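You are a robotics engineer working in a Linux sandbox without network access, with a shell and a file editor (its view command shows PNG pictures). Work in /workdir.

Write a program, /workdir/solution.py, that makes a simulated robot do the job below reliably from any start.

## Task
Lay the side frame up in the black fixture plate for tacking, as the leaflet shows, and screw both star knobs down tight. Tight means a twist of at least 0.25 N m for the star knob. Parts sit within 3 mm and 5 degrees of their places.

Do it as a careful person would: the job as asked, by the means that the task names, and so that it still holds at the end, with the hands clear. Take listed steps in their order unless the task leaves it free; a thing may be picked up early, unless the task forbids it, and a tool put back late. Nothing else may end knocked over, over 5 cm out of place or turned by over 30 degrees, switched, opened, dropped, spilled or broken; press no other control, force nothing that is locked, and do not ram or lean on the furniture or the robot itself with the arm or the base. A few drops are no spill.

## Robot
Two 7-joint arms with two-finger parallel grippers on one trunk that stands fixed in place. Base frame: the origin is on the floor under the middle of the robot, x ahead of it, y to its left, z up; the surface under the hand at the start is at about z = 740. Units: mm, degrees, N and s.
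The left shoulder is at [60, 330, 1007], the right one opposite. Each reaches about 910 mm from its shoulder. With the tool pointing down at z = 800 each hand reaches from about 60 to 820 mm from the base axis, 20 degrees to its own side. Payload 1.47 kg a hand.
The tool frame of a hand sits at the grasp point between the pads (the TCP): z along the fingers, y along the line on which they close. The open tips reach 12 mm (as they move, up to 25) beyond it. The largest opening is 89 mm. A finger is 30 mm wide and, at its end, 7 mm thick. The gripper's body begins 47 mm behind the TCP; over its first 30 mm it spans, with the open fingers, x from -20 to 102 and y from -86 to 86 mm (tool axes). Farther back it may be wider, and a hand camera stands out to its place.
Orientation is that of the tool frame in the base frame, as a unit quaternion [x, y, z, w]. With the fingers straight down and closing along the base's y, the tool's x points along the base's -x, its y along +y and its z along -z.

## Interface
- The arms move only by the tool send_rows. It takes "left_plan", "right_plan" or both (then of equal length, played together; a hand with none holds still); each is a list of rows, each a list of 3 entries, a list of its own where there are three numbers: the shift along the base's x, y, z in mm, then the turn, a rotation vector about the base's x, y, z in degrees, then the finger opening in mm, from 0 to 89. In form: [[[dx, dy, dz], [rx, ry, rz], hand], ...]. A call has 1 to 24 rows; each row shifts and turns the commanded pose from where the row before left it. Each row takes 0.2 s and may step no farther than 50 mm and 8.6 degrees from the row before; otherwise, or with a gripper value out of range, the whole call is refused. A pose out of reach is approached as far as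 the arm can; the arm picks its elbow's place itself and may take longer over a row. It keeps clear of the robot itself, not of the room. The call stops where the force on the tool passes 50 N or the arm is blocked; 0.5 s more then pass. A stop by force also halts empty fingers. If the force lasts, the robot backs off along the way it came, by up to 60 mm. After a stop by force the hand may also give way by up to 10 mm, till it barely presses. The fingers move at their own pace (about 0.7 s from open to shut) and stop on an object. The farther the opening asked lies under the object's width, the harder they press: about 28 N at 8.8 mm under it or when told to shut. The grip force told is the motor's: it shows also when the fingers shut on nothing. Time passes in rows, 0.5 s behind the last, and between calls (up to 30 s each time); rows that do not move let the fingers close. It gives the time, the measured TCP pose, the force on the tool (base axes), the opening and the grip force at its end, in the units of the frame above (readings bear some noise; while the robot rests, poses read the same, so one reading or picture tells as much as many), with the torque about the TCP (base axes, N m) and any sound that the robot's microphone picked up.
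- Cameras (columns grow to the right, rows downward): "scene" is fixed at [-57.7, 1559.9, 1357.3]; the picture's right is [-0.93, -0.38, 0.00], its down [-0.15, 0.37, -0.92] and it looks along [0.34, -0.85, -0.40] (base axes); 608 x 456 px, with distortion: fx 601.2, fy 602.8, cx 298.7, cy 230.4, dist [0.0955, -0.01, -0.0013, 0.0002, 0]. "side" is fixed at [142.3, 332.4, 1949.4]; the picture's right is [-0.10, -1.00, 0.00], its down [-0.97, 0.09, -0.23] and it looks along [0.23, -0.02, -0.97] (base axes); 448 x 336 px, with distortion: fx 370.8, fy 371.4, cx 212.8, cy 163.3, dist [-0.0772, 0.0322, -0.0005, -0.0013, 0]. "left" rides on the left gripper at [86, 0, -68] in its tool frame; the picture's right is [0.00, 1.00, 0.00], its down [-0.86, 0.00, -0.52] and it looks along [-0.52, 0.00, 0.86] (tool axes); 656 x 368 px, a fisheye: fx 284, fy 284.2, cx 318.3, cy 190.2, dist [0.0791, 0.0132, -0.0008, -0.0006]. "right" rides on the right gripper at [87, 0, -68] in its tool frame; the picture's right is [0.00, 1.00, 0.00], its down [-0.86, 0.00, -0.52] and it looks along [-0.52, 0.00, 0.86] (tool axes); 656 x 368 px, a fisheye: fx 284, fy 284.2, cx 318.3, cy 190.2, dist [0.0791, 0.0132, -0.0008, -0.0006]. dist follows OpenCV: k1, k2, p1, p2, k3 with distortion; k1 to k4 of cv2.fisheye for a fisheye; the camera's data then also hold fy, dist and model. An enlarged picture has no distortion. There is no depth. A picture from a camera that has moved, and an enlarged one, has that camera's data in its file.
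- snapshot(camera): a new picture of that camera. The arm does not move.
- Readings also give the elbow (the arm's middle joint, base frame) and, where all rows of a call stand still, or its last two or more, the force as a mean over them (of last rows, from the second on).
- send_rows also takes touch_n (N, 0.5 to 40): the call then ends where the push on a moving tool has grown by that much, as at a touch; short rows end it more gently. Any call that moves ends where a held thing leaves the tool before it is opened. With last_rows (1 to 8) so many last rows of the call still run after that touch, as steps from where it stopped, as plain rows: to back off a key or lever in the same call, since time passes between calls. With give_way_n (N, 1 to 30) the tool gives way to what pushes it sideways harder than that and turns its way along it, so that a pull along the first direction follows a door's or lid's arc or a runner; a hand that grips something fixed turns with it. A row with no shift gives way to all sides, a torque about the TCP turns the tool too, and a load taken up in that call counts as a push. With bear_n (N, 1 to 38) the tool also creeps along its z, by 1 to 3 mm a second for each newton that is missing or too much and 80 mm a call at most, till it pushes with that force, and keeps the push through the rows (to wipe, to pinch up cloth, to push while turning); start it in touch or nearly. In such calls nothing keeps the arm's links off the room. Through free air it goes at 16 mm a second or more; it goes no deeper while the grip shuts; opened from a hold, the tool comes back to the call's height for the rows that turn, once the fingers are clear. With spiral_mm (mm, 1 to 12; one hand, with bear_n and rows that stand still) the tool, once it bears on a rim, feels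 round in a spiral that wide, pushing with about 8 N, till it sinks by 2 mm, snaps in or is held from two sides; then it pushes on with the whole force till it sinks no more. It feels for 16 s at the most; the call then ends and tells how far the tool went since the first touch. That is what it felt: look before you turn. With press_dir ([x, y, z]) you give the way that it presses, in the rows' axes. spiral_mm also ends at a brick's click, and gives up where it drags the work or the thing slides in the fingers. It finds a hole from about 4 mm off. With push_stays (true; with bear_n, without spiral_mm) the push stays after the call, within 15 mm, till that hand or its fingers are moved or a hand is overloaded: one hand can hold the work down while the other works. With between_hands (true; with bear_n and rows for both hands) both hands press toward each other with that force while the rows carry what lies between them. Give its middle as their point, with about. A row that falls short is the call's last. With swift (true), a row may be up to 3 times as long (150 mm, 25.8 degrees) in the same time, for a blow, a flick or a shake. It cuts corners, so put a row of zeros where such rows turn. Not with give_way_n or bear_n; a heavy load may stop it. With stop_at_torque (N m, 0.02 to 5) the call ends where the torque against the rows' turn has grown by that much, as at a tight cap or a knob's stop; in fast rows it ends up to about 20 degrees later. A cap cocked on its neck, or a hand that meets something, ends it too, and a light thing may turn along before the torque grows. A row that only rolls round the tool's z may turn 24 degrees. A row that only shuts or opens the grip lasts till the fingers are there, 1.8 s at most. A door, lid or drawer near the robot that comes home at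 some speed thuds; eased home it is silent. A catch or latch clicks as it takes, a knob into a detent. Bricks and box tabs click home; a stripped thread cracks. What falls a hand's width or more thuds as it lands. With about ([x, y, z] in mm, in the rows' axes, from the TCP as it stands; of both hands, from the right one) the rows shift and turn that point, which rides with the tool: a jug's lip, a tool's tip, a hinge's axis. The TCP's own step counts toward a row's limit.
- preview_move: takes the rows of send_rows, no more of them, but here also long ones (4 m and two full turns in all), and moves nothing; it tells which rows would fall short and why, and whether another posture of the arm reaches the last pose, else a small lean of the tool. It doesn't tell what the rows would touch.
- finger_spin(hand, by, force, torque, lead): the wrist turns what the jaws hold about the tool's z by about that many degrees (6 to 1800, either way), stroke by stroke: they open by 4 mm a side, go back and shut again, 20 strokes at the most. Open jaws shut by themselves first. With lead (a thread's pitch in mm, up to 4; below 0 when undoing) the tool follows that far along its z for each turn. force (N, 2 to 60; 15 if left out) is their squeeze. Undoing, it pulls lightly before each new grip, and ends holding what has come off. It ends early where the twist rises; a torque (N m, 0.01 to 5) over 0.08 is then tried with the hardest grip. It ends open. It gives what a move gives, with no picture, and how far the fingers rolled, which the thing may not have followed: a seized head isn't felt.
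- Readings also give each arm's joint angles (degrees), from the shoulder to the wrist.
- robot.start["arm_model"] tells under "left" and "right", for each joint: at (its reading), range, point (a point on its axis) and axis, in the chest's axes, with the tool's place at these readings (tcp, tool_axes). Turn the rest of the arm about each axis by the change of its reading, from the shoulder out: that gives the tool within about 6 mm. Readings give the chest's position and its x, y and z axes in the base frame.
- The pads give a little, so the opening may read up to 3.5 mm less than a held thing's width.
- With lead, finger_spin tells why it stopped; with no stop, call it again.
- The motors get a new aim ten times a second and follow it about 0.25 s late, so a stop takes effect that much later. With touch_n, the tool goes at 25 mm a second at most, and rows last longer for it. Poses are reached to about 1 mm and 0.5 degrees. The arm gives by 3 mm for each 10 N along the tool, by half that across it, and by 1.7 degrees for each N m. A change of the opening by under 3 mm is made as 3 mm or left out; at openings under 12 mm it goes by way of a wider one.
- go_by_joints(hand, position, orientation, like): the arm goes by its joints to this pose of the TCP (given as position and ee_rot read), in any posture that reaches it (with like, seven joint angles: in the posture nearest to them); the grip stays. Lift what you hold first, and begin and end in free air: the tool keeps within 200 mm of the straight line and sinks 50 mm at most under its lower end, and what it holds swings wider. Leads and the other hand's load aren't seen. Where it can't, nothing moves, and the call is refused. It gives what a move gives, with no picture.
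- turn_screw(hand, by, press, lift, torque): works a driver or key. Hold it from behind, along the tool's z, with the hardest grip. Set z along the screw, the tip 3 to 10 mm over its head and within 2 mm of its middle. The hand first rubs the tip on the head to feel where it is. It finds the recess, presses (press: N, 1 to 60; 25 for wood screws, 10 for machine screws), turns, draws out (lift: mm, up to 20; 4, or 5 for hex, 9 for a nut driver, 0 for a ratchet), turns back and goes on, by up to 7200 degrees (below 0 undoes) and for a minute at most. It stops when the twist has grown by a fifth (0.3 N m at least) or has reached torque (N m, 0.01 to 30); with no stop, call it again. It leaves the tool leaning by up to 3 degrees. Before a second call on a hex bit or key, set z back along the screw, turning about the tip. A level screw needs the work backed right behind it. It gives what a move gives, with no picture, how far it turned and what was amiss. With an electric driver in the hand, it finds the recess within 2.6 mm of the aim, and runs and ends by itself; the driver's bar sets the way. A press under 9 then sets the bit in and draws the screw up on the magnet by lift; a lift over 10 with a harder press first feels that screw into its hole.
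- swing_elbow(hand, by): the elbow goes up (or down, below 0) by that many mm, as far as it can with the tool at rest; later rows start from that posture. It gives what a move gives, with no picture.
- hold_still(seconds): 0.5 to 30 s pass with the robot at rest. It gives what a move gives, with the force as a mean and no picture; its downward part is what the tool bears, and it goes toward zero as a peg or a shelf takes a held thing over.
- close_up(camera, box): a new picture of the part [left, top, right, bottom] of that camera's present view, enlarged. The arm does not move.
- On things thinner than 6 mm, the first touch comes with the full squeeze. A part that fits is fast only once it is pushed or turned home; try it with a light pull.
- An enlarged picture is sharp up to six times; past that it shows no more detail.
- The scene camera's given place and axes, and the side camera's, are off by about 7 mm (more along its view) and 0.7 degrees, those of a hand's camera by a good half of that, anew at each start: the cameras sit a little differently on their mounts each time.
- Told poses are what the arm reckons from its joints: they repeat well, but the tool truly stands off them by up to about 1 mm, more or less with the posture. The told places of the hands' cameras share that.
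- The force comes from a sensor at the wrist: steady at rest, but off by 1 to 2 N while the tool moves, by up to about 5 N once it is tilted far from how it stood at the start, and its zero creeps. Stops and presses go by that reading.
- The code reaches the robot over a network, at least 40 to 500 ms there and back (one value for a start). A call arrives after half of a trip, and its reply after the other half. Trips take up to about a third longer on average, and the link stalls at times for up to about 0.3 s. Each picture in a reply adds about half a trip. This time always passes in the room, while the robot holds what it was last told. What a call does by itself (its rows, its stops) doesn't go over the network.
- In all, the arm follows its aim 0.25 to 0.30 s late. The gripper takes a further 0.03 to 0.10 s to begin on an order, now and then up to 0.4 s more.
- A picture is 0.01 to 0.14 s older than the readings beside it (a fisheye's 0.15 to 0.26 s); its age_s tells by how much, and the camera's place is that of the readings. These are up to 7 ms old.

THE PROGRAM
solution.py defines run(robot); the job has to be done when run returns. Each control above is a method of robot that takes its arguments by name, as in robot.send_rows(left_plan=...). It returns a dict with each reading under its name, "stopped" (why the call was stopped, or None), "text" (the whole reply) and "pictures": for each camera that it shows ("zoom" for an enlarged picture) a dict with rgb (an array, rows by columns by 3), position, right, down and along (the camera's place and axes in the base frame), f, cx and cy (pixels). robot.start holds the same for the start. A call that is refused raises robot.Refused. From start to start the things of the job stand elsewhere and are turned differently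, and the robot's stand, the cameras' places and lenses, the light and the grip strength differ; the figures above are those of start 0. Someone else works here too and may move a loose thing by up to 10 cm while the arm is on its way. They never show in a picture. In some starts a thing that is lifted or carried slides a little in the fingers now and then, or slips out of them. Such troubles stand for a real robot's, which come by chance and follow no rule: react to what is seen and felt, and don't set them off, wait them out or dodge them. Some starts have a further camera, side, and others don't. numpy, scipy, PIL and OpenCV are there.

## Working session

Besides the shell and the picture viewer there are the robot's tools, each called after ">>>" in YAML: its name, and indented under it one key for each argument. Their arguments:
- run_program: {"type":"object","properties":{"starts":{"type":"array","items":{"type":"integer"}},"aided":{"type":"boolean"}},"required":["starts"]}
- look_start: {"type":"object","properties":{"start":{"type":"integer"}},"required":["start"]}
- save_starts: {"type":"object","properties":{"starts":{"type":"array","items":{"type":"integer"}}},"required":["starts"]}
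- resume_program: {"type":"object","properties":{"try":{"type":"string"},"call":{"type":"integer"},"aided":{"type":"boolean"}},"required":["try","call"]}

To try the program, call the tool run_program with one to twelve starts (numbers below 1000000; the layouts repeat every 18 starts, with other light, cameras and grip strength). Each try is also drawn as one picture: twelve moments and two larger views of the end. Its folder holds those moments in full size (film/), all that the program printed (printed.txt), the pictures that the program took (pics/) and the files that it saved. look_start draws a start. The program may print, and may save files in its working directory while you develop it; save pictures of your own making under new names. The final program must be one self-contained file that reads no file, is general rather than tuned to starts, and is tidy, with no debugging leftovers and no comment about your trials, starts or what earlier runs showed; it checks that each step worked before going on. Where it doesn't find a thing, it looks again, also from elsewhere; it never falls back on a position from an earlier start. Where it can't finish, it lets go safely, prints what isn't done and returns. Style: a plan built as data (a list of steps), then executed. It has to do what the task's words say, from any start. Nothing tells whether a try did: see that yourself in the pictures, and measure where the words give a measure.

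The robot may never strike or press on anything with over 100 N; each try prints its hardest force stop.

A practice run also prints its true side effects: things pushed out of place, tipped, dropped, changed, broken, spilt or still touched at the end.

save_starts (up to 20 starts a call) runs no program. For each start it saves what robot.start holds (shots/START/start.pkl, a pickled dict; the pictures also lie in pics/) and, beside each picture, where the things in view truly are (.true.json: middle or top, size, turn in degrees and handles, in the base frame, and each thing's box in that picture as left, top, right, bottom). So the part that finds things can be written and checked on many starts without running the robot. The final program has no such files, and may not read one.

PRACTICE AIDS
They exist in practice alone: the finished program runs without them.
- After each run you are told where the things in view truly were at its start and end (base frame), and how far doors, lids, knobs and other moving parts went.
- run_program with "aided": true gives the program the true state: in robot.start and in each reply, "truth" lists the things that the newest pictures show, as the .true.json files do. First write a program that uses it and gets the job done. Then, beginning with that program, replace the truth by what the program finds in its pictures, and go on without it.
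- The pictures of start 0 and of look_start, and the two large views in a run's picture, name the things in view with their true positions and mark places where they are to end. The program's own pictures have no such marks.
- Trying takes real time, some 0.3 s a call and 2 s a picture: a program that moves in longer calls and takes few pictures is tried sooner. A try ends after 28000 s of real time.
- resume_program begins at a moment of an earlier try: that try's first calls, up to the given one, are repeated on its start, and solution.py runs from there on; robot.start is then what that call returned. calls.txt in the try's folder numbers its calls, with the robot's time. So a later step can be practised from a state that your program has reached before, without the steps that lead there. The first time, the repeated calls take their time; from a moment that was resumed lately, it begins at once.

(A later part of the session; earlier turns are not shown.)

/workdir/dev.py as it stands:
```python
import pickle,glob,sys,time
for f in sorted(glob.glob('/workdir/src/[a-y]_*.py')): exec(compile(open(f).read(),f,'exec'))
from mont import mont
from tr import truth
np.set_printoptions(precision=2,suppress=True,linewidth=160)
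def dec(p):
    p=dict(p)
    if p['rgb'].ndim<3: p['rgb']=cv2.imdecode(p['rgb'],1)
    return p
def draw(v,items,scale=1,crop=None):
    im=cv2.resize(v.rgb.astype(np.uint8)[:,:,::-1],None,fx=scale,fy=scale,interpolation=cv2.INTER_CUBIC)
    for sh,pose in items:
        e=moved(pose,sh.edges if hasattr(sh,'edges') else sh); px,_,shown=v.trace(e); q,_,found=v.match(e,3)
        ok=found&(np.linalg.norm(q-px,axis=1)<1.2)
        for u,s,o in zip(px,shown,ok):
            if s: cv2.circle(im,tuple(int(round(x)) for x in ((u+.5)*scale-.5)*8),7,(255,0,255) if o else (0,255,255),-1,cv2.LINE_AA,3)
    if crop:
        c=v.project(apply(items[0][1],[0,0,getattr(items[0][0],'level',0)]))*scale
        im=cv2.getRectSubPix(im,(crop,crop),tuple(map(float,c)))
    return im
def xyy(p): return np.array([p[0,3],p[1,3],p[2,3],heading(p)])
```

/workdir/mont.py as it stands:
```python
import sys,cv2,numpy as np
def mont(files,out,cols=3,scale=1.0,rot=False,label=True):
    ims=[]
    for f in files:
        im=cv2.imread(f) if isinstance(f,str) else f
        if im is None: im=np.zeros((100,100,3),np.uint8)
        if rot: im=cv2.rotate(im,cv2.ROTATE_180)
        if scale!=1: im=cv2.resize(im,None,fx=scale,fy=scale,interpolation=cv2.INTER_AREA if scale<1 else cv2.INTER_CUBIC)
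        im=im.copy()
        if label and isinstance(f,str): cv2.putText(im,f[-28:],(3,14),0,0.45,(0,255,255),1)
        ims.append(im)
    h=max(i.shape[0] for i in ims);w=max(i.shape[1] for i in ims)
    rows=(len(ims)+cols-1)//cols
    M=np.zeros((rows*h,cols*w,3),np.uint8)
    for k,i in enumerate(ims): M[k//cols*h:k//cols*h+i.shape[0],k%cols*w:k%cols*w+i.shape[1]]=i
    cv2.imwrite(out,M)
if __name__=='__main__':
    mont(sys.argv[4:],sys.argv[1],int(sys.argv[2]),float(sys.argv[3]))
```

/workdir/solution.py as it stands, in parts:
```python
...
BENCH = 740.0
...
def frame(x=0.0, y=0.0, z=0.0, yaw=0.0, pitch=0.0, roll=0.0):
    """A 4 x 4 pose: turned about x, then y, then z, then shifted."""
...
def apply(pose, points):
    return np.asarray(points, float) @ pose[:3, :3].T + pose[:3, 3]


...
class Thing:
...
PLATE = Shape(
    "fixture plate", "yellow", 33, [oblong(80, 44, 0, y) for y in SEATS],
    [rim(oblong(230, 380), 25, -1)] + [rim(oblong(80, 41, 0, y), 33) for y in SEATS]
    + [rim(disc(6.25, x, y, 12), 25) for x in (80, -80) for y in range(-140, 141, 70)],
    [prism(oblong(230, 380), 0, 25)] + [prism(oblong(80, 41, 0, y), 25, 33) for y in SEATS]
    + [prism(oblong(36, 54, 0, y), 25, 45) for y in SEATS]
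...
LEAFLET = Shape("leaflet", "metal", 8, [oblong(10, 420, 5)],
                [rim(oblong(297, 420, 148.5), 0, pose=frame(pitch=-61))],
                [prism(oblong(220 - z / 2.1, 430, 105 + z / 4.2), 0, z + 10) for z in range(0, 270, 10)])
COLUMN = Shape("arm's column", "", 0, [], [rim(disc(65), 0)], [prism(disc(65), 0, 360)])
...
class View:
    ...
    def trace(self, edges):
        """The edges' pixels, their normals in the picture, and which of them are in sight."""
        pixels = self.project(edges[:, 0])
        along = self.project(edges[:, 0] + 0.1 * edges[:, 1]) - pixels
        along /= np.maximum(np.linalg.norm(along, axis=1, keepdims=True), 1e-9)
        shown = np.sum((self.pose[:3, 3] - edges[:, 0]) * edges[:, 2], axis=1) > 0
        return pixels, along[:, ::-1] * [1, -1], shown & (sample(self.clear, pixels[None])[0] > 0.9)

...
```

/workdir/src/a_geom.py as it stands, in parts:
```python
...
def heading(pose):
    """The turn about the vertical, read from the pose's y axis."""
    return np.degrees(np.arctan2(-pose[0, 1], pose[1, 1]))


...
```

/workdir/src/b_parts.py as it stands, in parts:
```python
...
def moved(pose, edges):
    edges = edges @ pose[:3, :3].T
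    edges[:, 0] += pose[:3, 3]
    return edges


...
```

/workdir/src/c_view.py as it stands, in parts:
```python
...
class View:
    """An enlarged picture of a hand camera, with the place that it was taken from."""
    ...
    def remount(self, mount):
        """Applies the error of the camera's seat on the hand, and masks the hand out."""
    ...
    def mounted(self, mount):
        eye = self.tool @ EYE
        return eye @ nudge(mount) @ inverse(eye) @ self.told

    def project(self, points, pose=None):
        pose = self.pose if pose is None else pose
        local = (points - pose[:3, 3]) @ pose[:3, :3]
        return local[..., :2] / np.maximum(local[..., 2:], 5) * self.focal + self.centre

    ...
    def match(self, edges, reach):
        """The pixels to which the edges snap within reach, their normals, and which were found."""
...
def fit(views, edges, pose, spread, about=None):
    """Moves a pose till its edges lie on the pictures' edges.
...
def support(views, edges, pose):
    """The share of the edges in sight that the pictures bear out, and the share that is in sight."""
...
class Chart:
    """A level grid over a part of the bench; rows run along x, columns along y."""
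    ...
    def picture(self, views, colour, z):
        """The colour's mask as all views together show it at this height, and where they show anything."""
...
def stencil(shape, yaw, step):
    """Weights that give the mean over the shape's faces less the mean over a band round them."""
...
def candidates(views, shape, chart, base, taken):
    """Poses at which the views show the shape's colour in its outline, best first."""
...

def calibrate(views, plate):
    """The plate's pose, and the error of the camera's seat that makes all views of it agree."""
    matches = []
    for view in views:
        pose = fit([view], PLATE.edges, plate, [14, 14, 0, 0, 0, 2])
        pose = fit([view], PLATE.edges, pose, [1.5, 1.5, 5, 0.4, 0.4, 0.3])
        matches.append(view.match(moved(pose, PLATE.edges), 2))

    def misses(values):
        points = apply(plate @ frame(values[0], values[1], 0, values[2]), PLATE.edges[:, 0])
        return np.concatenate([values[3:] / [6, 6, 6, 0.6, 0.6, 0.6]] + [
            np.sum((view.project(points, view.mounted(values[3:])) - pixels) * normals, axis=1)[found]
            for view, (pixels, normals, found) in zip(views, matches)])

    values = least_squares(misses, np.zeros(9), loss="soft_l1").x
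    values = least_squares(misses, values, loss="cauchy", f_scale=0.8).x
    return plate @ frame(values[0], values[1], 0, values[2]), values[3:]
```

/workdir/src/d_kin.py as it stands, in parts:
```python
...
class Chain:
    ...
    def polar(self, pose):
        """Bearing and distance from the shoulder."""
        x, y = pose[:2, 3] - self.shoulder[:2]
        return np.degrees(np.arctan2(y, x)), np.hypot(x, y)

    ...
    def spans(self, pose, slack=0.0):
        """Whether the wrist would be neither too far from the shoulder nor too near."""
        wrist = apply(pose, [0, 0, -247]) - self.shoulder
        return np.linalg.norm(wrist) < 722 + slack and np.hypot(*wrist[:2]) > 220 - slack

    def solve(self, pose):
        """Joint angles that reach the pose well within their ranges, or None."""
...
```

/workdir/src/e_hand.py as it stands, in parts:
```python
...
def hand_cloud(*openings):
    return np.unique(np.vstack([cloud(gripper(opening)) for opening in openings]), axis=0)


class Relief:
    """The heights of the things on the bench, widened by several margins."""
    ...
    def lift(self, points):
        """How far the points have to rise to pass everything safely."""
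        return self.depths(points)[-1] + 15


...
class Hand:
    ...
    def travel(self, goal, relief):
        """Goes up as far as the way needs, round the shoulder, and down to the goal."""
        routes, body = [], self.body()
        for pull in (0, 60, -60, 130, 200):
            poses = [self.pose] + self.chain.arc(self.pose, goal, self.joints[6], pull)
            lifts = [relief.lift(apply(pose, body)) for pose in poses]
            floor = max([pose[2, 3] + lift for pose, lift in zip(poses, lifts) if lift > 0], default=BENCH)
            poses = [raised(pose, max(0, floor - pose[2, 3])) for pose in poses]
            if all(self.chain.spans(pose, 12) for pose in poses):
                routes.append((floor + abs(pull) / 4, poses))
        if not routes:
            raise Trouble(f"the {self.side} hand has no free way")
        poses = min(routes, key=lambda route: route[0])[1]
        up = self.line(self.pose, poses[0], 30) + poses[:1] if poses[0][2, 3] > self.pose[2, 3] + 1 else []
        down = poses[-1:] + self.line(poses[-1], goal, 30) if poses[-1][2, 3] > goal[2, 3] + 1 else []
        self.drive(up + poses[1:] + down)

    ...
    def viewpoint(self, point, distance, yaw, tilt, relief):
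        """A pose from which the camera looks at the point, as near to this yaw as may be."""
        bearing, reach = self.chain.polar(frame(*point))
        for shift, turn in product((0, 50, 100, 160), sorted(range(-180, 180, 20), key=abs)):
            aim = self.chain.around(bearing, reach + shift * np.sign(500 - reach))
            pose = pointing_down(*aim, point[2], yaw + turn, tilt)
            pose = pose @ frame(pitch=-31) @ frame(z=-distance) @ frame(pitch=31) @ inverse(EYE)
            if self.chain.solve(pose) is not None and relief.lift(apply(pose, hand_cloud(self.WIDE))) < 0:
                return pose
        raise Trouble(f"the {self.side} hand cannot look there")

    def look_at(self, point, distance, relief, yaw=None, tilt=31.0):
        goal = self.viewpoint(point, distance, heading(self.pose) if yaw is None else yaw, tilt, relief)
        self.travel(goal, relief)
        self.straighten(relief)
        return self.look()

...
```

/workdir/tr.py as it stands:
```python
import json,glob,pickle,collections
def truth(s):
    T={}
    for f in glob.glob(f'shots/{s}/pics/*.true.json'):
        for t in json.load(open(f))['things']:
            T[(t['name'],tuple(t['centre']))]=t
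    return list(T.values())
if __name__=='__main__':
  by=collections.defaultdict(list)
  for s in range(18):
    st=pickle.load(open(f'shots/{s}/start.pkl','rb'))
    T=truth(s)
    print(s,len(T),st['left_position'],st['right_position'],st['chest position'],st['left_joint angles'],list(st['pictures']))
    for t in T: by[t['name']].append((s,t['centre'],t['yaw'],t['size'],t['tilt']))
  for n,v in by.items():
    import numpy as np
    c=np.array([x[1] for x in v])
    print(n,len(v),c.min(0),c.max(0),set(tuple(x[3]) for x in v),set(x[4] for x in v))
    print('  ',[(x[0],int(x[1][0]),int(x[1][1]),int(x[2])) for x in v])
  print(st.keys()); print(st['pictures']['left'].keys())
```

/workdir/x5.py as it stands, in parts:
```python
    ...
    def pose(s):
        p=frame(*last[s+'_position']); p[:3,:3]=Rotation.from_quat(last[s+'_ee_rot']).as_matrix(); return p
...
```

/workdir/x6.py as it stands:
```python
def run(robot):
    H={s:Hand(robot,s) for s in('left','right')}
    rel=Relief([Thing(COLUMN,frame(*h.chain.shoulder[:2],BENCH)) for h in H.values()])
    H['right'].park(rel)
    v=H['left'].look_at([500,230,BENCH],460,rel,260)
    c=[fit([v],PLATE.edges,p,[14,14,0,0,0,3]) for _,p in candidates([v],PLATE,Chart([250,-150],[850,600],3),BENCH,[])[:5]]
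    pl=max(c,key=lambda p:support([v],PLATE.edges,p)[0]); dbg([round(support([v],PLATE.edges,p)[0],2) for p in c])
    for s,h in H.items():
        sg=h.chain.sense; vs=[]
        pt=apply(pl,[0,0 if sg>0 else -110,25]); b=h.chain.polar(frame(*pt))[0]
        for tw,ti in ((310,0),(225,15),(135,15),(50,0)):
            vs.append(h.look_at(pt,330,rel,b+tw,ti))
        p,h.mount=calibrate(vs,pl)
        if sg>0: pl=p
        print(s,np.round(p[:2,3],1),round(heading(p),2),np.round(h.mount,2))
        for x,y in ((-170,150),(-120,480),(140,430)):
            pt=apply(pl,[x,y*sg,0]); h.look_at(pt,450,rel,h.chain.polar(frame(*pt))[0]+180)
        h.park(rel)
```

```bash
cd /workdir; cat runs/010_start22/trace.txt | cut -c1-200 | head -70
```

```text
[0|1]     . l [ 349.1  177.3 1103.6   -0.     0. ] J [  61  -32  -23  121  -12   89 -139] F [0. 0. 0.] gap 88.8 
[0|2]     . r [ 365.1 -141.3 1084.5    0.1    0. ] J [  60  -25  -22  120   -9   84 -139] F [0. 0. 0.] gap 88.8 
[4|3]     . r [ 299.6 -640.4 1070.5 -130.1    0.3] J [  9 -28 -48 116 -21  84 -83] F [-0.1  0.  -0.1] gap 88.8 
[10|4]     . l [ 456.9  183.8 1098.7 -165.1   23.4] J [ 13 -26  12 126 -11  61  43] F [-0.1  0.5 -0.2] gap 88.8 
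[12|5]     . l [ 493.   191.7 1097.2 -100.1   30.7] J [  3   2  31  96 -29  94 115] F [-0.8  1.   0.5] gap 88.8 
[14|6]     . l [ 493.   191.6 1097.1 -100.1   30.7] J [ 24   2   9  96 -28  94 114] F [-0.5  1.   0.5] gap 88.8 
[15|7]     . l [ 493.   191.8 1097.1 -100.1   30.7] J [ 24   2   9  96 -28  94 114] F [-0.7  1.4  0.5] gap 88.8 
[15|8] VIEW 0
[15|8] [np.float64(0.75), np.float64(0.46), np.float64(0.5)]
[18|9]     . l [559.7 323.8 980.8 -58.1   0.2] J [  6   5  -6 109   0  66 122] F [ 0.1 -0.1 -0.4] gap 88.8 
[18|10] VIEW 1
[21|11]     . l [ 624.6  267.4  993.3 -143.2   15. ] J [  8  10   2 103 -14  57  54] F [0.3 0.9 0.6] gap 88.8 
[21|12] VIEW 2
[25|13]     . l [619.1 232.7 994.8 126.7  15.1] J [ -3  10  10 103  11  56 -52] F [0.7 0.2 0.1] gap 88.8 
[25|14] VIEW 3
[28|15]     . l [541.2 195.5 979.   41.9   0.2] J [  -2    5   18  109   -2   66 -121] F [ 0.1  0.6 -0.4] gap 88.8 
[29|16]     . l [541.  195.  979.7  42.2   0.3] J [  12    5    4  109    0   66 -122] F [ 0.1  0.4 -0.4] gap 88.8 
[30|17]     . l [541.  195.1 979.4  42.2   0.2] J [  11    5    4  109    0   66 -122] F [-0.1  0.3  0. ] gap 88.8 
[30|18] VIEW 4
[35|19]     . l [ 396.5  406.8 1087.6  170.6   31.1] J [-17 -49  -3 147  15  55 -35] F [ 0.7  0.5 -0.3] gap 88.8 
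[35|20] VIEW 5
[38|21]     . l [ 458.3  704.4 1088.  -137.    31. ] J [-41  -9  -2 119  -1  39   0] F [-0.4  1.1  0.2] gap 88.8 
[38|22] VIEW 6
[41|23]     . l [ 711.5  662.3 1087.3 -152.8   31. ] J [-32  29   7  70  -4  50   2] F [0.2 1.3 0.2] gap 88.8 
[41|24] VIEW 7
[44|25]     . l [ 299.5  639.1 1069.4  129.7    0. ] J [ -57  -17    4  118    1   80 -104] F [0.  0.  0.5] gap 88.8 
[50|26]     . r [547.1 113.2 984.2 -13.9   0.3] J [  53   42  -20   55   13   84 -129] F [0.2 0.1 0.4] gap 88.8 
[51|27]     . r [520.6 153.8 979.3  -9.3   0.2] J [  54   46  -17   49   12   86 -129] F [-0.1 -0.1  0.2] gap 88.8 
[52|28]     . r [520.6 153.7 979.1  -9.3   0.3] J [  46   45    1   49   -1   86 -124] F [-0.2  0.   0.2] gap 88.8 
[53|29]     . r [520.7 153.6 979.3  -9.3   0.3] J [  46   45    1   49   -1   86 -124] F [-0.1  0.   0.3] gap 88.8 
[53|30] VIEW 8
[55|31]     . r [538.5 155.9 981.6 -30.7   3.2] J [  44   60    0   22    3   98 -104] F [-0.6  0.   0. ] gap 88.8 
[55|31] DRIVE the right hand did not get through: out of reach goal [ 615.   163.5  994.3 -114.2   15. ] n 13 [ 39.63  54.31   0.    35.29   6.72  76.95 -26.93]
[55|31] Traceback (most recent call last):
  File "solution.py", line 735, in run
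    try: _run(robot)
         ~~~~^^^^^^^
  File "solution.py", line 696, in run
    vs.append(h.look_at(pt,330,rel,b+tw,ti))
              ~~~~~~~~~^^^^^^^^^^^^^^^^^^^^
  File "solution.py", line 671, in look_at
    self.travel(goal, relief)
    ~~~~~~~~~~~^^^^^^^^^^^^^^
  File "solution.py", line 643, in travel
    self.drive(up + poses[1:] + down)
    ~~~~~~~~~~^^^^^^^^^^^^^^^^^^^^^^^
  File "solution.py", line 721, in _d
    try: _drive(h, poses)
         ~~~~~~^^^^^^^^^^
  File "solution.py", line 606, in drive
    raise Trouble(f"the {self.side} hand did not get through: {stopped or 'out of reach'}")
<run_path>.Trouble: the right hand did not get through: out of reach
```

```bash
cd /workdir; python3 - <<'E'
s=open('src/d_kin.py').read()
s=s.replace("np.linalg.norm(wrist) < 722 + slack and np.hypot(*wrist[:2]) > 220 - slack","np.linalg.norm(wrist) < 719 + slack and np.hypot(*wrist[:2]) > 220 - slack")
open('src/d_kin.py','w').write(s)
s=open('src/e_hand.py').read()
s=s.replace("self.chain.spans(pose, 12)","self.chain.spans(pose, 4)")
s=s.replace("""            if self.chain.solve(pose) is not None and relief.lift(apply(pose, hand_cloud(self.WIDE))) < 0:
""","""            if (self.chain.spans(pose, -15) and self.chain.solve(pose) is not None
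                    and relief.lift(apply(pose, hand_cloud(self.WIDE))) < 0):
""")
open('src/e_hand.py','w').write(s)
s=open('x6.py').read()
s=s.replace("""        pt=apply(pl,[0,0 if sg>0 else -110,25]); b=h.chain.polar(frame(*pt))[0]
        for tw,ti in ((310,0),(225,15),(135,15),(50,0)):
            vs.append(h.look_at(pt,330,rel,b+tw,ti))
""","""        rel=Relief([Thing(COLUMN,frame(*h.chain.shoulder[:2],BENCH)) for h in H.values()]+[Thing(PLATE,pl),Thing(LEAFLET,pl@frame(170))])
        for x,y,tw,ti in (((60,130,310,0),(-60,130,220,10),(0,0,180,31),(-60,-130,140,10),(60,-130,50,0)) if sg>0 else ((50,-140,310,0),(-60,0,200,25),(-60,-140,140,10),(0,-60,50,0))):
            pt=apply(pl,[x,y,25]); b=h.chain.polar(frame(*pt))[0]
            vs.append(h.look_at(pt,250,rel,b+tw,ti))
""")
open('x6.py','w').write(s)
E
cat src/[a-e]_*.py x6.py src/z_debug.py > solution.py; python3 -c "import solution"; rm -f trace.txt views.pkl
```

```text
(no output)
```

>>> run_program:
  starts: [22,27,28,29,30,31]

```text
start 22: the program ran to its end; ended at 85 s after 47 calls; force stops 0; side effects: none; picture: runs/011_start22/film.png
truly, at the start (base frame, mm): locating pin middle [641.0, -264.0, 782.0], turned -43.0 degrees; corner gusset middle [420.0, 524.0, 751.0], turned -101.0 degrees; locating pin middle [608.0, -214.0, 782.0], turned 115.0 degrees; corner gusset middle [738.0, 506.0, 751.0], turned 175.0 degrees; locating pin middle [551.0, 34.0, 782.0], turned 96.0 degrees; corner gusset middle [606.0, 513.0, 751.0], turned 61.0 degrees; locating pin middle [732.0, 71.0, 782.0], turned 175.0 degrees; corner gusset middle [410.0, 278.0, 751.0], turned -76.0 degrees; short cross tube middle [450.0, -14.0, 760.0], turned 1.0 degrees; short cross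 tube middle [489.0, -89.0, 760.0], turned 0.0 degrees; short cross tube middle [519.0, -193.0, 760.0], turned -111.0 degrees; drilled rail middle [569.0, 612.0, 760.0], turned -1.0 degrees; clamp bar middle [797.0, -103.0, 747.0], turned -50.0 degrees; thrust collar middle [744.0, 292.0, 746.0], turned -99.0 degrees; drilled rail middle [567.0, 731.0, 760.0], turned 6.0 degrees; clamp bar middle [633.0, -89.0, 747.0], turned -88.0 degrees
truly, at the end (base frame, mm): locating pin middle [641.0, -264.0, 782.0], turned -43.0 degrees; corner gusset middle [420.0, 524.0, 751.0], turned -101.0 degrees; locating pin middle [608.0, -214.0, 782.0], turned 115.0 degrees; corner gusset middle [738.0, 506.0, 751.0], turned 175.0 degrees; locating pin middle [551.0, 34.0, 782.0], turned 96.0 degrees; corner gusset middle [606.0, 513.0, 751.0], turned 61.0 degrees; locating pin middle [732.0, 71.0, 782.0], turned 175.0 degrees; corner gusset middle [410.0, 278.0, 751.0], turned -76.0 degrees; short cross tube middle [450.0, -14.0, 760.0], turned 1.0 degrees; short cross tube middle [489.0, -89.0, 760.0], turned 0.0 degrees; short cross tube middle [519.0, -193.0, 760.0], turned -111.0 degrees; drilled rail middle [569.0, 612.0, 760.0], turned -1.0 degrees; clamp bar middle [797.0, -103.0, 747.0], turned -50.0 degrees; thrust collar middle [744.0, 292.0, 746.0], turned -99.0 degrees; drilled rail middle [567.0, 731.0, 760.0], turned 6.0 degrees; clamp bar middle [633.0, -89.0, 747.0], turned -88.0 degrees
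left [604.9 250.5] -0.01 [-5.57  0.79 -4.21  0.04  0.56 -0.05]
right [606.  249.7] 0.1 [-3.63  0.07  1.56  0.11 -0.14 -0.31]

start 27: the program ran to its end; ended at 103 s after 52 calls; force stops 0; side effects: none; picture: runs/011_start27/film.png
truly, at the start (base frame, mm): locating pin middle [685.0, -74.0, 782.0], turned -112.0 degrees; corner gusset middle [324.0, 416.0, 751.0], turned 110.0 degrees; locating pin middle [655.0, -262.0, 782.0], turned 173.0 degrees; corner gusset middle [452.0, 417.0, 751.0], turned 25.0 degrees; locating pin middle [665.0, 48.0, 782.0], turned -159.0 degrees; corner gusset middle [595.0, 411.0, 751.0], turned 105.0 degrees; locating pin middle [660.0, -153.0, 782.0], turned -48.0 degrees; corner gusset middle [321.0, 198.0, 751.0], turned -33.0 degrees; short cross tube middle [358.0, -52.0, 760.0], turned 103.0 degrees; short cross tube middle [339.0, -179.0, 760.0], turned -23.0 degrees; short cross tube middle [346.0, -320.0, 760.0], turned -149.0 degrees; drilled rail middle [420.0, 534.0, 760.0], turned -5.0 degrees; clamp bar middle [444.0, -140.0, 747.0], turned -82.0 degrees; thrust collar middle [261.0, 312.0, 746.0], turned -172.0 degrees; drilled rail middle [607.0, 665.0, 760.0], turned 178.0 degrees; clamp bar middle [520.0, -208.0, 747.0], turned -84.0 degrees
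truly, at the end (base frame, mm): locating pin middle [685.0, -74.0, 782.0], turned -112.0 degrees; corner gusset middle [324.0, 416.0, 751.0], turned 110.0 degrees; locating pin middle [655.0, -262.0, 782.0], turned 173.0 degrees; corner gusset middle [452.0, 417.0, 751.0], turned 25.0 degrees; locating pin middle [665.0, 48.0, 782.0], turned -159.0 degrees; corner gusset middle [595.0, 411.0, 751.0], turned 105.0 degrees; locating pin middle [660.0, -153.0, 782.0], turned -48.0 degrees; corner gusset middle [321.0, 198.0, 751.0], turned -33.0 degrees; short cross tube middle [358.0, -52.0, 760.0], turned 103.0 degrees; short cross tube middle [339.0, -179.0, 760.0], turned -23.0 degrees; short cross tube middle [346.0, -320.0, 760.0], turned -149.0 degrees; drilled rail middle [420.0, 534.0, 760.0], turned -5.0 degrees; clamp bar middle [444.0, -140.0, 747.0], turned -82.0 degrees; thrust collar middle [261.0, 312.0, 746.0], turned -172.0 degrees; drilled rail middle [607.0, 665.0, 760.0], turned 178.0 degrees; clamp bar middle [520.0, -208.0, 747.0], turned -84.0 degrees
left [504.5 150.8] 0.03 [-4.29 -3.15 -0.61 -0.02  0.51 -0.33]
right [506.3 149.6] 0.1 [-4.14  0.54  1.18 -0.18 -0.33 -0.15]

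start 28: the program ran to its end; ended at 86 s after 50 calls; force stops 0; side effects: none; picture: runs/011_start28/film.png
truly, at the start (base frame, mm): locating pin middle [421.0, -11.0, 782.0], turned 36.0 degrees; corner gusset middle [264.0, 480.0, 751.0], turned -91.0 degrees; locating pin middle [212.0, -148.0, 782.0], turned 69.0 degrees; corner gusset middle [419.0, 434.0, 751.0], turned 7.0 degrees; locating pin middle [589.0, -4.0, 782.0], turned 25.0 degrees; corner gusset middle [550.0, 460.0, 751.0], turned 126.0 degrees; locating pin middle [654.0, -102.0, 782.0], turned 53.0 degrees; corner gusset middle [289.0, 234.0, 751.0], turned 10.0 degrees; short cross tube middle [269.0, -35.0, 760.0], turned -176.0 degrees; short cross tube middle [312.0, -113.0, 760.0], turned -6.0 degrees; short cross tube middle [366.0, -213.0, 760.0], turned -8.0 degrees; drilled rail middle [430.0, 592.0, 760.0], turned -10.0 degrees; clamp bar middle [377.0, -292.0, 747.0], turned -168.0 degrees; thrust collar middle [281.0, 148.0, 746.0], turned -109.0 degrees; drilled rail middle [377.0, 726.0, 760.0], turned -14.0 degrees; clamp bar middle [479.0, -140.0, 747.0], turned -90.0 degrees
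truly, at the end (base frame, mm): locating pin middle [421.0, -11.0, 782.0], turned 36.0 degrees; corner gusset middle [264.0, 480.0, 751.0], turned -91.0 degrees; locating pin middle [212.0, -148.0, 782.0], turned 69.0 degrees; corner gusset middle [419.0, 434.0, 751.0], turned 7.0 degrees; locating pin middle [589.0, -4.0, 782.0], turned 25.0 degrees; corner gusset middle [550.0, 460.0, 751.0], turned 126.0 degrees; locating pin middle [654.0, -102.0, 782.0], turned 53.0 degrees; corner gusset middle [289.0, 234.0, 751.0], turned 10.0 degrees; short cross tube middle [269.0, -35.0, 760.0], turned -176.0 degrees; short cross tube middle [312.0, -113.0, 760.0], turned -6.0 degrees; short cross tube middle [366.0, -213.0, 760.0], turned -8.0 degrees; drilled rail middle [430.0, 592.0, 760.0], turned -10.0 degrees; clamp bar middle [377.0, -292.0, 747.0], turned -168.0 degrees; thrust collar middle [281.0, 148.0, 746.0], turned -109.0 degrees; drilled rail middle [377.0, 726.0, 760.0], turned -14.0 degrees; clamp bar middle [479.0, -140.0, 747.0], turned -90.0 degrees
left [454.5 199.8] 0.04 [ 1.95  1.16 -1.09  0.01 -0.13 -0.03]
right [454.9 201.4] 0.01 [-4.13 -1.23 -1.88  0.07 -0.31  0.07]

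start 29: the program ran to its end; ended at 115 s after 53 calls; force stops 0; side effects: none; picture: runs/011_start29/film.png
truly, at the start (base frame, mm): locating pin middle [350.0, -265.0, 782.0], turned 64.0 degrees; corner gusset middle [294.0, 447.0, 751.0], turned 178.0 degrees; locating pin middle [603.0, -29.0, 782.0], turned 31.0 degrees; corner gusset middle [428.0, 438.0, 751.0], turned -117.0 degrees; locating pin middle [623.0, -102.0, 782.0], turned -84.0 degrees; corner gusset middle [676.0, 329.0, 751.0], turned -94.0 degrees; locating pin middle [584.0, 40.0, 782.0], turned 17.0 degrees; corner gusset middle [258.0, 114.0, 751.0], turned -5.0 degrees; short cross tube middle [304.0, -111.0, 760.0], turned 4.0 degrees; short cross tube middle [315.0, -177.0, 760.0], turned -6.0 degrees; short cross tube middle [349.0, -378.0, 760.0], turned 115.0 degrees; drilled rail middle [395.0, 536.0, 760.0], turned 3.0 degrees; clamp bar middle [636.0, -333.0, 747.0], turned 169.0 degrees; thrust collar middle [256.0, 272.0, 746.0], turned -1.0 degrees; drilled rail middle [383.0, 655.0, 760.0], turned -169.0 degrees; clamp bar middle [440.0, -240.0, 747.0], turned -86.0 degrees
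truly, at the end (base frame, mm): locating pin middle [350.0, -265.0, 782.0], turned 64.0 degrees; corner gusset middle [294.0, 447.0, 751.0], turned 178.0 degrees; locating pin middle [603.0, -29.0, 782.0], turned 31.0 degrees; corner gusset middle [428.0, 438.0, 751.0], turned -117.0 degrees; locating pin middle [623.0, -102.0, 782.0], turned -84.0 degrees; corner gusset middle [676.0, 329.0, 751.0], turned -94.0 degrees; locating pin middle [584.0, 40.0, 782.0], turned 17.0 degrees; corner gusset middle [258.0, 114.0, 751.0], turned -5.0 degrees; short cross tube middle [304.0, -111.0, 760.0], turned 4.0 degrees; short cross tube middle [315.0, -177.0, 760.0], turned -6.0 degrees; short cross tube middle [349.0, -378.0, 760.0], turned 115.0 degrees; drilled rail middle [395.0, 536.0, 760.0], turned 3.0 degrees; clamp bar middle [636.0, -333.0, 747.0], turned 169.0 degrees; thrust collar middle [256.0, 272.0, 746.0], turned -1.0 degrees; drilled rail middle [383.0, 655.0, 760.0], turned -169.0 degrees; clamp bar middle [440.0, -240.0, 747.0], turned -86.0 degrees
left [453.4 150.6] -0.03 [ 5.15  2.31 -2.54 -0.14  0.27  0.27]
right [456.1 149.5] 0.04 [ 1.6   0.32 -0.18  0.08  0.24 -0.08]

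start 30: the program ran to its end; ended at 85 s after 48 calls; force stops 0; side effects: none; picture: runs/011_start30/film.png
truly, at the start (base frame, mm): locating pin middle [703.0, 257.0, 782.0], turned -69.0 degrees; corner gusset middle [360.0, 464.0, 751.0], turned 162.0 degrees; locating pin middle [704.0, 53.0, 782.0], turned -3.0 degrees; corner gusset middle [481.0, 454.0, 751.0], turned 120.0 degrees; locating pin middle [761.0, -242.0, 782.0], turned 15.0 degrees; corner gusset middle [607.0, 446.0, 751.0], turned -64.0 degrees; locating pin middle [826.0, -21.0, 782.0], turned -82.0 degrees; corner gusset middle [381.0, 194.0, 751.0], turned 142.0 degrees; short cross tube middle [412.0, -47.0, 760.0], turned -2.0 degrees; short cross tube middle [388.0, -124.0, 760.0], turned -15.0 degrees; short cross tube middle [402.0, -280.0, 760.0], turned 66.0 degrees; drilled rail middle [470.0, 555.0, 760.0], turned 0.0 degrees; clamp bar middle [515.0, -117.0, 747.0], turned -83.0 degrees; thrust collar middle [428.0, 64.0, 746.0], turned 13.0 degrees; drilled rail middle [517.0, 668.0, 760.0], turned 7.0 degrees; clamp bar middle [572.0, -346.0, 747.0], turned -32.0 degrees
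truly, at the end (base frame, mm): locating pin middle [703.0, 257.0, 782.0], turned -69.0 degrees; corner gusset middle [360.0, 464.0, 751.0], turned 162.0 degrees; locating pin middle [704.0, 53.0, 782.0], turned -3.0 degrees; corner gusset middle [481.0, 454.0, 751.0], turned 120.0 degrees; locating pin middle [761.0, -242.0, 782.0], turned 15.0 degrees; corner gusset middle [607.0, 446.0, 751.0], turned -64.0 degrees; locating pin middle [826.0, -21.0, 782.0], turned -82.0 degrees; corner gusset middle [381.0, 194.0, 751.0], turned 142.0 degrees; short cross tube middle [412.0, -47.0, 760.0], turned -2.0 degrees; short cross tube middle [388.0, -124.0, 760.0], turned -15.0 degrees; short cross tube middle [402.0, -280.0, 760.0], turned 66.0 degrees; drilled rail middle [470.0, 555.0, 760.0], turned 0.0 degrees; clamp bar middle [515.0, -117.0, 747.0], turned -83.0 degrees; thrust collar middle [428.0, 64.0, 746.0], turned 13.0 degrees; drilled rail middle [517.0, 668.0, 760.0], turned 7.0 degrees; clamp bar middle [572.0, -346.0, 747.0], turned -32.0 degrees
left [555.2 199.6] -0.51 [ -6.54 -13.28   6.57  -1.6    0.17  -0.37]
right [555.8 201.7] 0.01 [ 1.69  1.17 -0.49  0.02  0.09 -0.01]

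start 31: the program ran to its end; ended at 88 s after 51 calls; force stops 0; side effects: none; picture: runs/011_start31/film.png
truly, at the start (base frame, mm): locating pin middle [523.0, 80.0, 782.0], turned -74.0 degrees; corner gusset middle [333.0, 574.0, 751.0], turned -10.0 degrees; locating pin middle [694.0, -58.0, 782.0], turned 56.0 degrees; corner gusset middle [498.0, 526.0, 751.0], turned 7.0 degrees; locating pin middle [522.0, -67.0, 782.0], turned 57.0 degrees; corner gusset middle [740.0, 496.0, 751.0], turned -72.0 degrees; locating pin middle [793.0, -76.0, 782.0], turned -111.0 degrees; corner gusset middle [365.0, 221.0, 751.0], turned -47.0 degrees; short cross tube middle [404.0, 37.0, 760.0], turned 11.0 degrees; short cross tube middle [392.0, -45.0, 760.0], turned -3.0 degrees; short cross tube middle [393.0, -123.0, 760.0], turned 8.0 degrees; drilled rail middle [529.0, 670.0, 760.0], turned -2.0 degrees; clamp bar middle [455.0, -209.0, 747.0], turned -4.0 degrees; thrust collar middle [365.0, 426.0, 746.0], turned -86.0 degrees; drilled rail middle [472.0, 760.0, 760.0], turned -7.0 degrees; clamp bar middle [581.0, -31.0, 747.0], turned -90.0 degrees
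truly, at the end (base frame, mm): locating pin middle [523.0, 80.0, 782.0], turned -74.0 degrees; corner gusset middle [333.0, 574.0, 751.0], turned -10.0 degrees; locating pin middle [694.0, -58.0, 782.0], turned 56.0 degrees; corner gusset middle [498.0, 526.0, 751.0], turned 7.0 degrees; locating pin middle [522.0, -67.0, 782.0], turned 57.0 degrees; corner gusset middle [740.0, 496.0, 751.0], turned -72.0 degrees; locating pin middle [793.0, -76.0, 782.0], turned -111.0 degrees; corner gusset middle [365.0, 221.0, 751.0], turned -47.0 degrees; short cross tube middle [404.0, 37.0, 760.0], turned 11.0 degrees; short cross tube middle [392.0, -45.0, 760.0], turned -3.0 degrees; short cross tube middle [393.0, -123.0, 760.0], turned 8.0 degrees; drilled rail middle [529.0, 670.0, 760.0], turned -2.0 degrees; clamp bar middle [455.0, -209.0, 747.0], turned -4.0 degrees; thrust collar middle [365.0, 426.0, 746.0], turned -86.0 degrees; drilled rail middle [472.0, 760.0, 760.0], turned -7.0 degrees; clamp bar middle [581.0, -31.0, 747.0], turned -90.0 degrees
left [555.6 300.1] -0.05 [-1.67  0.53  1.98 -0.2   0.16 -0.08]
right [554.6 298.9] 0.17 [ 1.52  3.1   1.14 -0.06  0.51  0.18]
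```

```bash
cd /workdir; cat >> dev.py <<'E'
def load(run,keep=True):
    V=[]
    with open(f'runs/{run}/views.pkl','rb') as f:
        while True:
            try: p,tool,op,mount=pickle.load(f)
            except EOFError: break
            V.append((p,tool,op,mount))
    return V
def mk(x,mount=None): return View(dec(x[0]),x[1],x[2],x[3] if mount is None else mount)
E
cat > t8.py <<'E'
exec(open('dev.py').read())
D=load('011_start30'); V=[mk(x,np.zeros(6)) for x in D[:6]]
c=[fit(V[:1],PLATE.edges,p,[14,14,0,0,0,3]) for _,p in candidates(V[:1],PLATE,Chart([250,-150],[850,600],3),BENCH,[])[:5]]
pl=max(c,key=lambda p:support(V[:1],PLATE.edges,p)[0]); print(xyy(pl))
ims=[]
for v in V[1:]:
    p=fit([v],PLATE.edges,pl,[14,14,0,0,0,2]); q=fit([v],PLATE.edges,p,[1.5,1.5,5,.4,.4,.3]); print(xyy(p),xyy(q),support([v],PLATE.edges,q))
    ims.append(draw(v,[(PLATE,q)],.8))
mont(ims,'tmp/a.png',3)
E
python3 t8.py
```

```text
[561.01 196.01 740.    -0.34]
[559.14 205.3  740.     0.68] [559.24 206.81 739.77   0.64] (np.float64(0.32971014492753625), np.float64(0.6301369863013698))
[564.96 194.87 740.    -0.11] [564.59 196.74 742.4   -0.  ] (np.float64(0.3153846153846154), np.float64(0.593607305936073))
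[553.57 192.41 740.    -0.36] [553.51 193.35 747.7   -0.31] (np.float64(0.3716577540106952), np.float64(0.8538812785388128))
[549.76 195.75 740.    -0.22] [549.55 193.42 747.81  -0.25] (np.float64(0.49140893470790376), np.float64(0.6643835616438356))
[549.18 205.74 740.    -0.36] [549.09 202.99 741.6   -1.05] (np.float64(0.38188976377952755), np.float64(0.5799086757990868))
```

```bash
cd /workdir; python3 - <<'E'
s=open('src/c_view.py').read()
i=s.index('def calibrate')
s=s[:i]+'''def calibrate(views, plate):
    """The plate's pose, and the error of the camera's seat that makes all views of it agree."""
    def posed(values):
        return plate @ frame(values[0], values[1], 0, values[2])

    def misses(values, matches):
        points = apply(posed(values), PLATE.edges[:, 0])
        return np.concatenate([values[3:] / [6, 6, 6, 0.6, 0.6, 0.6]] + [
            np.sum((view.project(points, view.mounted(values[3:])) - pixels) * normals, axis=1)[found]
            for view, (pixels, normals, found) in zip(views, matches)])

    values = np.zeros(9)
    for spread, reach in ((16, 8), (12, 6), (6, 4), (3, 3), (1, 2)):
        poses = [fit([view], PLATE.edges, posed(values), [spread, spread, 0, 0, 0, spread / 8]) for view in views]
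        poses = [fit([view], PLATE.edges, pose, [2, 2, spread, 0, 0, 0]) for view, pose in zip(views, poses)]
        matches = [view.match(moved(pose, PLATE.edges), reach) for view, pose in zip(views, poses)]
        values = least_squares(misses, values, args=(matches,), loss="cauchy", f_scale=reach / 2.5).x
        for view in views:
            view.remount(values[3:])
    return posed(values), values[3:]


def likeness(view, shape, pose):
    """How much one view shows of the shape's colour inside its outline and not round it."""
    weights = stencil(shape, heading(pose), 1.5)
    half = 0.75 * (len(weights) - 1)
    chart = Chart(pose[:2, 3] - half, pose[:2, 3] + half + 0.75)
    return np.sum(weights * chart.picture([view], shape.colour, pose[2, 3] + shape.level)[0])


def leeway(shape, shift):
    """The spread for a fit of a thing that lies flat and is known to within shift."""
    turn = 0 if not shape.period else 30 if shape.period == 60 else np.degrees(1.3 * shift / shape.radius)
    return [shift, shift, 0, 0, 0, turn]


def examine(views, shape, pose):
    """The pose as the best of the nearest views shows it, and how sure that is (0 to 1)."""
    def worth(view):
        ray = view.pose[:3, 3] - pose[:3, 3]
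        return view.trace(moved(pose, shape.edges))[2].mean() * ray[2] / np.linalg.norm(ray)

    results = []
    for view in sorted(views, key=worth)[-3:]:
        fitted = fit([view], shape.edges, pose, leeway(shape, 5))
        borne, shown = support([view], shape.edges, fitted)
        results.append((borne * min(1, shown / 0.55) * min(1, likeness(view, shape, fitted) / 0.7), fitted))
    return max(results, key=lambda result: result[0])

'''
open('src/c_view.py','w').write(s)
E
cat > t8.py <<'E'
exec(open('dev.py').read())
out={}
for s in (22,27,28,29,30,31):
    t0=time.time()
    D=load(f'011_start{s}'); V=[mk(x,np.zeros(6)) for x in D]
    c=[fit(V[:1],PLATE.edges,p,[14,14,0,0,0,3]) for _,p in candidates(V[:1],PLATE,Chart([250,-150],[850,600],3),BENCH,[])[:5]]
    pl=max(c,key=lambda p:support(V[:1],PLATE.edges,p)[0]); o=[]
    for vs in (V[:6],V[9:13]):
        p,m=calibrate(vs,pl); o.append((p,m))
        d=[xyy(fit([v],PLATE.edges,p,[2,2,2,0,0,.3]))-xyy(p) for v in vs]
        print(s,xyy(p),m,np.round([support([v],PLATE.edges,p)[0] for v in vs],2),np.abs(d).max(0))
    out[s]=o
print(time.time()-t0)
pickle.dump(out,open('tmp/cal11.pkl','wb'))
E
python3 t8.py
```

```text
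22 [604.9  250.49 740.     0.  ] [-6.12  0.55 -4.46  0.    0.69 -0.08] [0.8  0.77 0.72 0.9  0.87 0.87] [0.4  0.43 0.49 0.07]
22 [606.01 249.7  740.     0.09] [-3.61  0.08  1.57  0.11 -0.15 -0.31] [0.87 0.9  0.88 0.85] [0.1  0.47 0.28 0.07]
27 [504.53 150.83 740.     0.04] [-4.6  -3.17 -0.72 -0.02  0.58 -0.33] [0.84 0.87 0.88 0.9  0.76 0.84] [0.06 0.21 0.52 0.06]
27 [506.29 149.63 740.     0.1 ] [-4.15  0.57  1.16 -0.18 -0.32 -0.14] [0.87 0.94 0.87 0.9 ] [0.06 0.28 0.15 0.04]
28 [454.44 199.77 740.     0.03] [ 1.86  0.79 -1.14 -0.06 -0.11 -0.07] [0.84 0.87 0.82 0.89 0.83 0.84] [0.64 0.51 0.65 0.14]
28 [454.89 201.44 740.     0.01] [-4.11 -1.19 -1.89  0.08 -0.31  0.07] [0.9  0.89 0.81 0.86] [0.17 0.38 0.22 0.06]
29 [453.37 150.49 740.    -0.05] [ 4.39  1.98 -2.87 -0.21  0.46  0.25] [0.79 0.77 0.75 0.73 0.59 0.7 ] [0.27 0.29 1.43 0.07]
29 [456.09 149.53 740.     0.03] [ 1.61  0.28 -0.19  0.07  0.24 -0.07] [0.9  0.91 0.95 0.9 ] [0.14 0.12 0.14 0.03]
30 [554.23 199.36 740.    -0.09] [-9.99 -5.75 10.28  0.26  0.43 -0.17] [0.88 0.79 0.85 0.88 0.63 0.83] [0.37 0.27 1.19 0.08]
30 [555.74 201.73 740.     0.01] [ 1.64  1.1  -0.49  0.01  0.1  -0.02] [0.89 0.8  0.85 0.82] [0.09 0.3  0.34 0.04]
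31 [555.56 300.05 740.    -0.05] [-1.89  0.59  1.85 -0.19  0.22 -0.08] [0.86 0.88 0.88 0.88 0.86 0.85] [0.25 0.22 0.34 0.07]
31 [554.58 298.89 740.     0.17] [ 1.51  3.08  1.14 -0.06  0.51  0.18] [0.84 0.92 0.89 0.85] [0.08 0.12 0.14 0.03]
3.351374864578247
```

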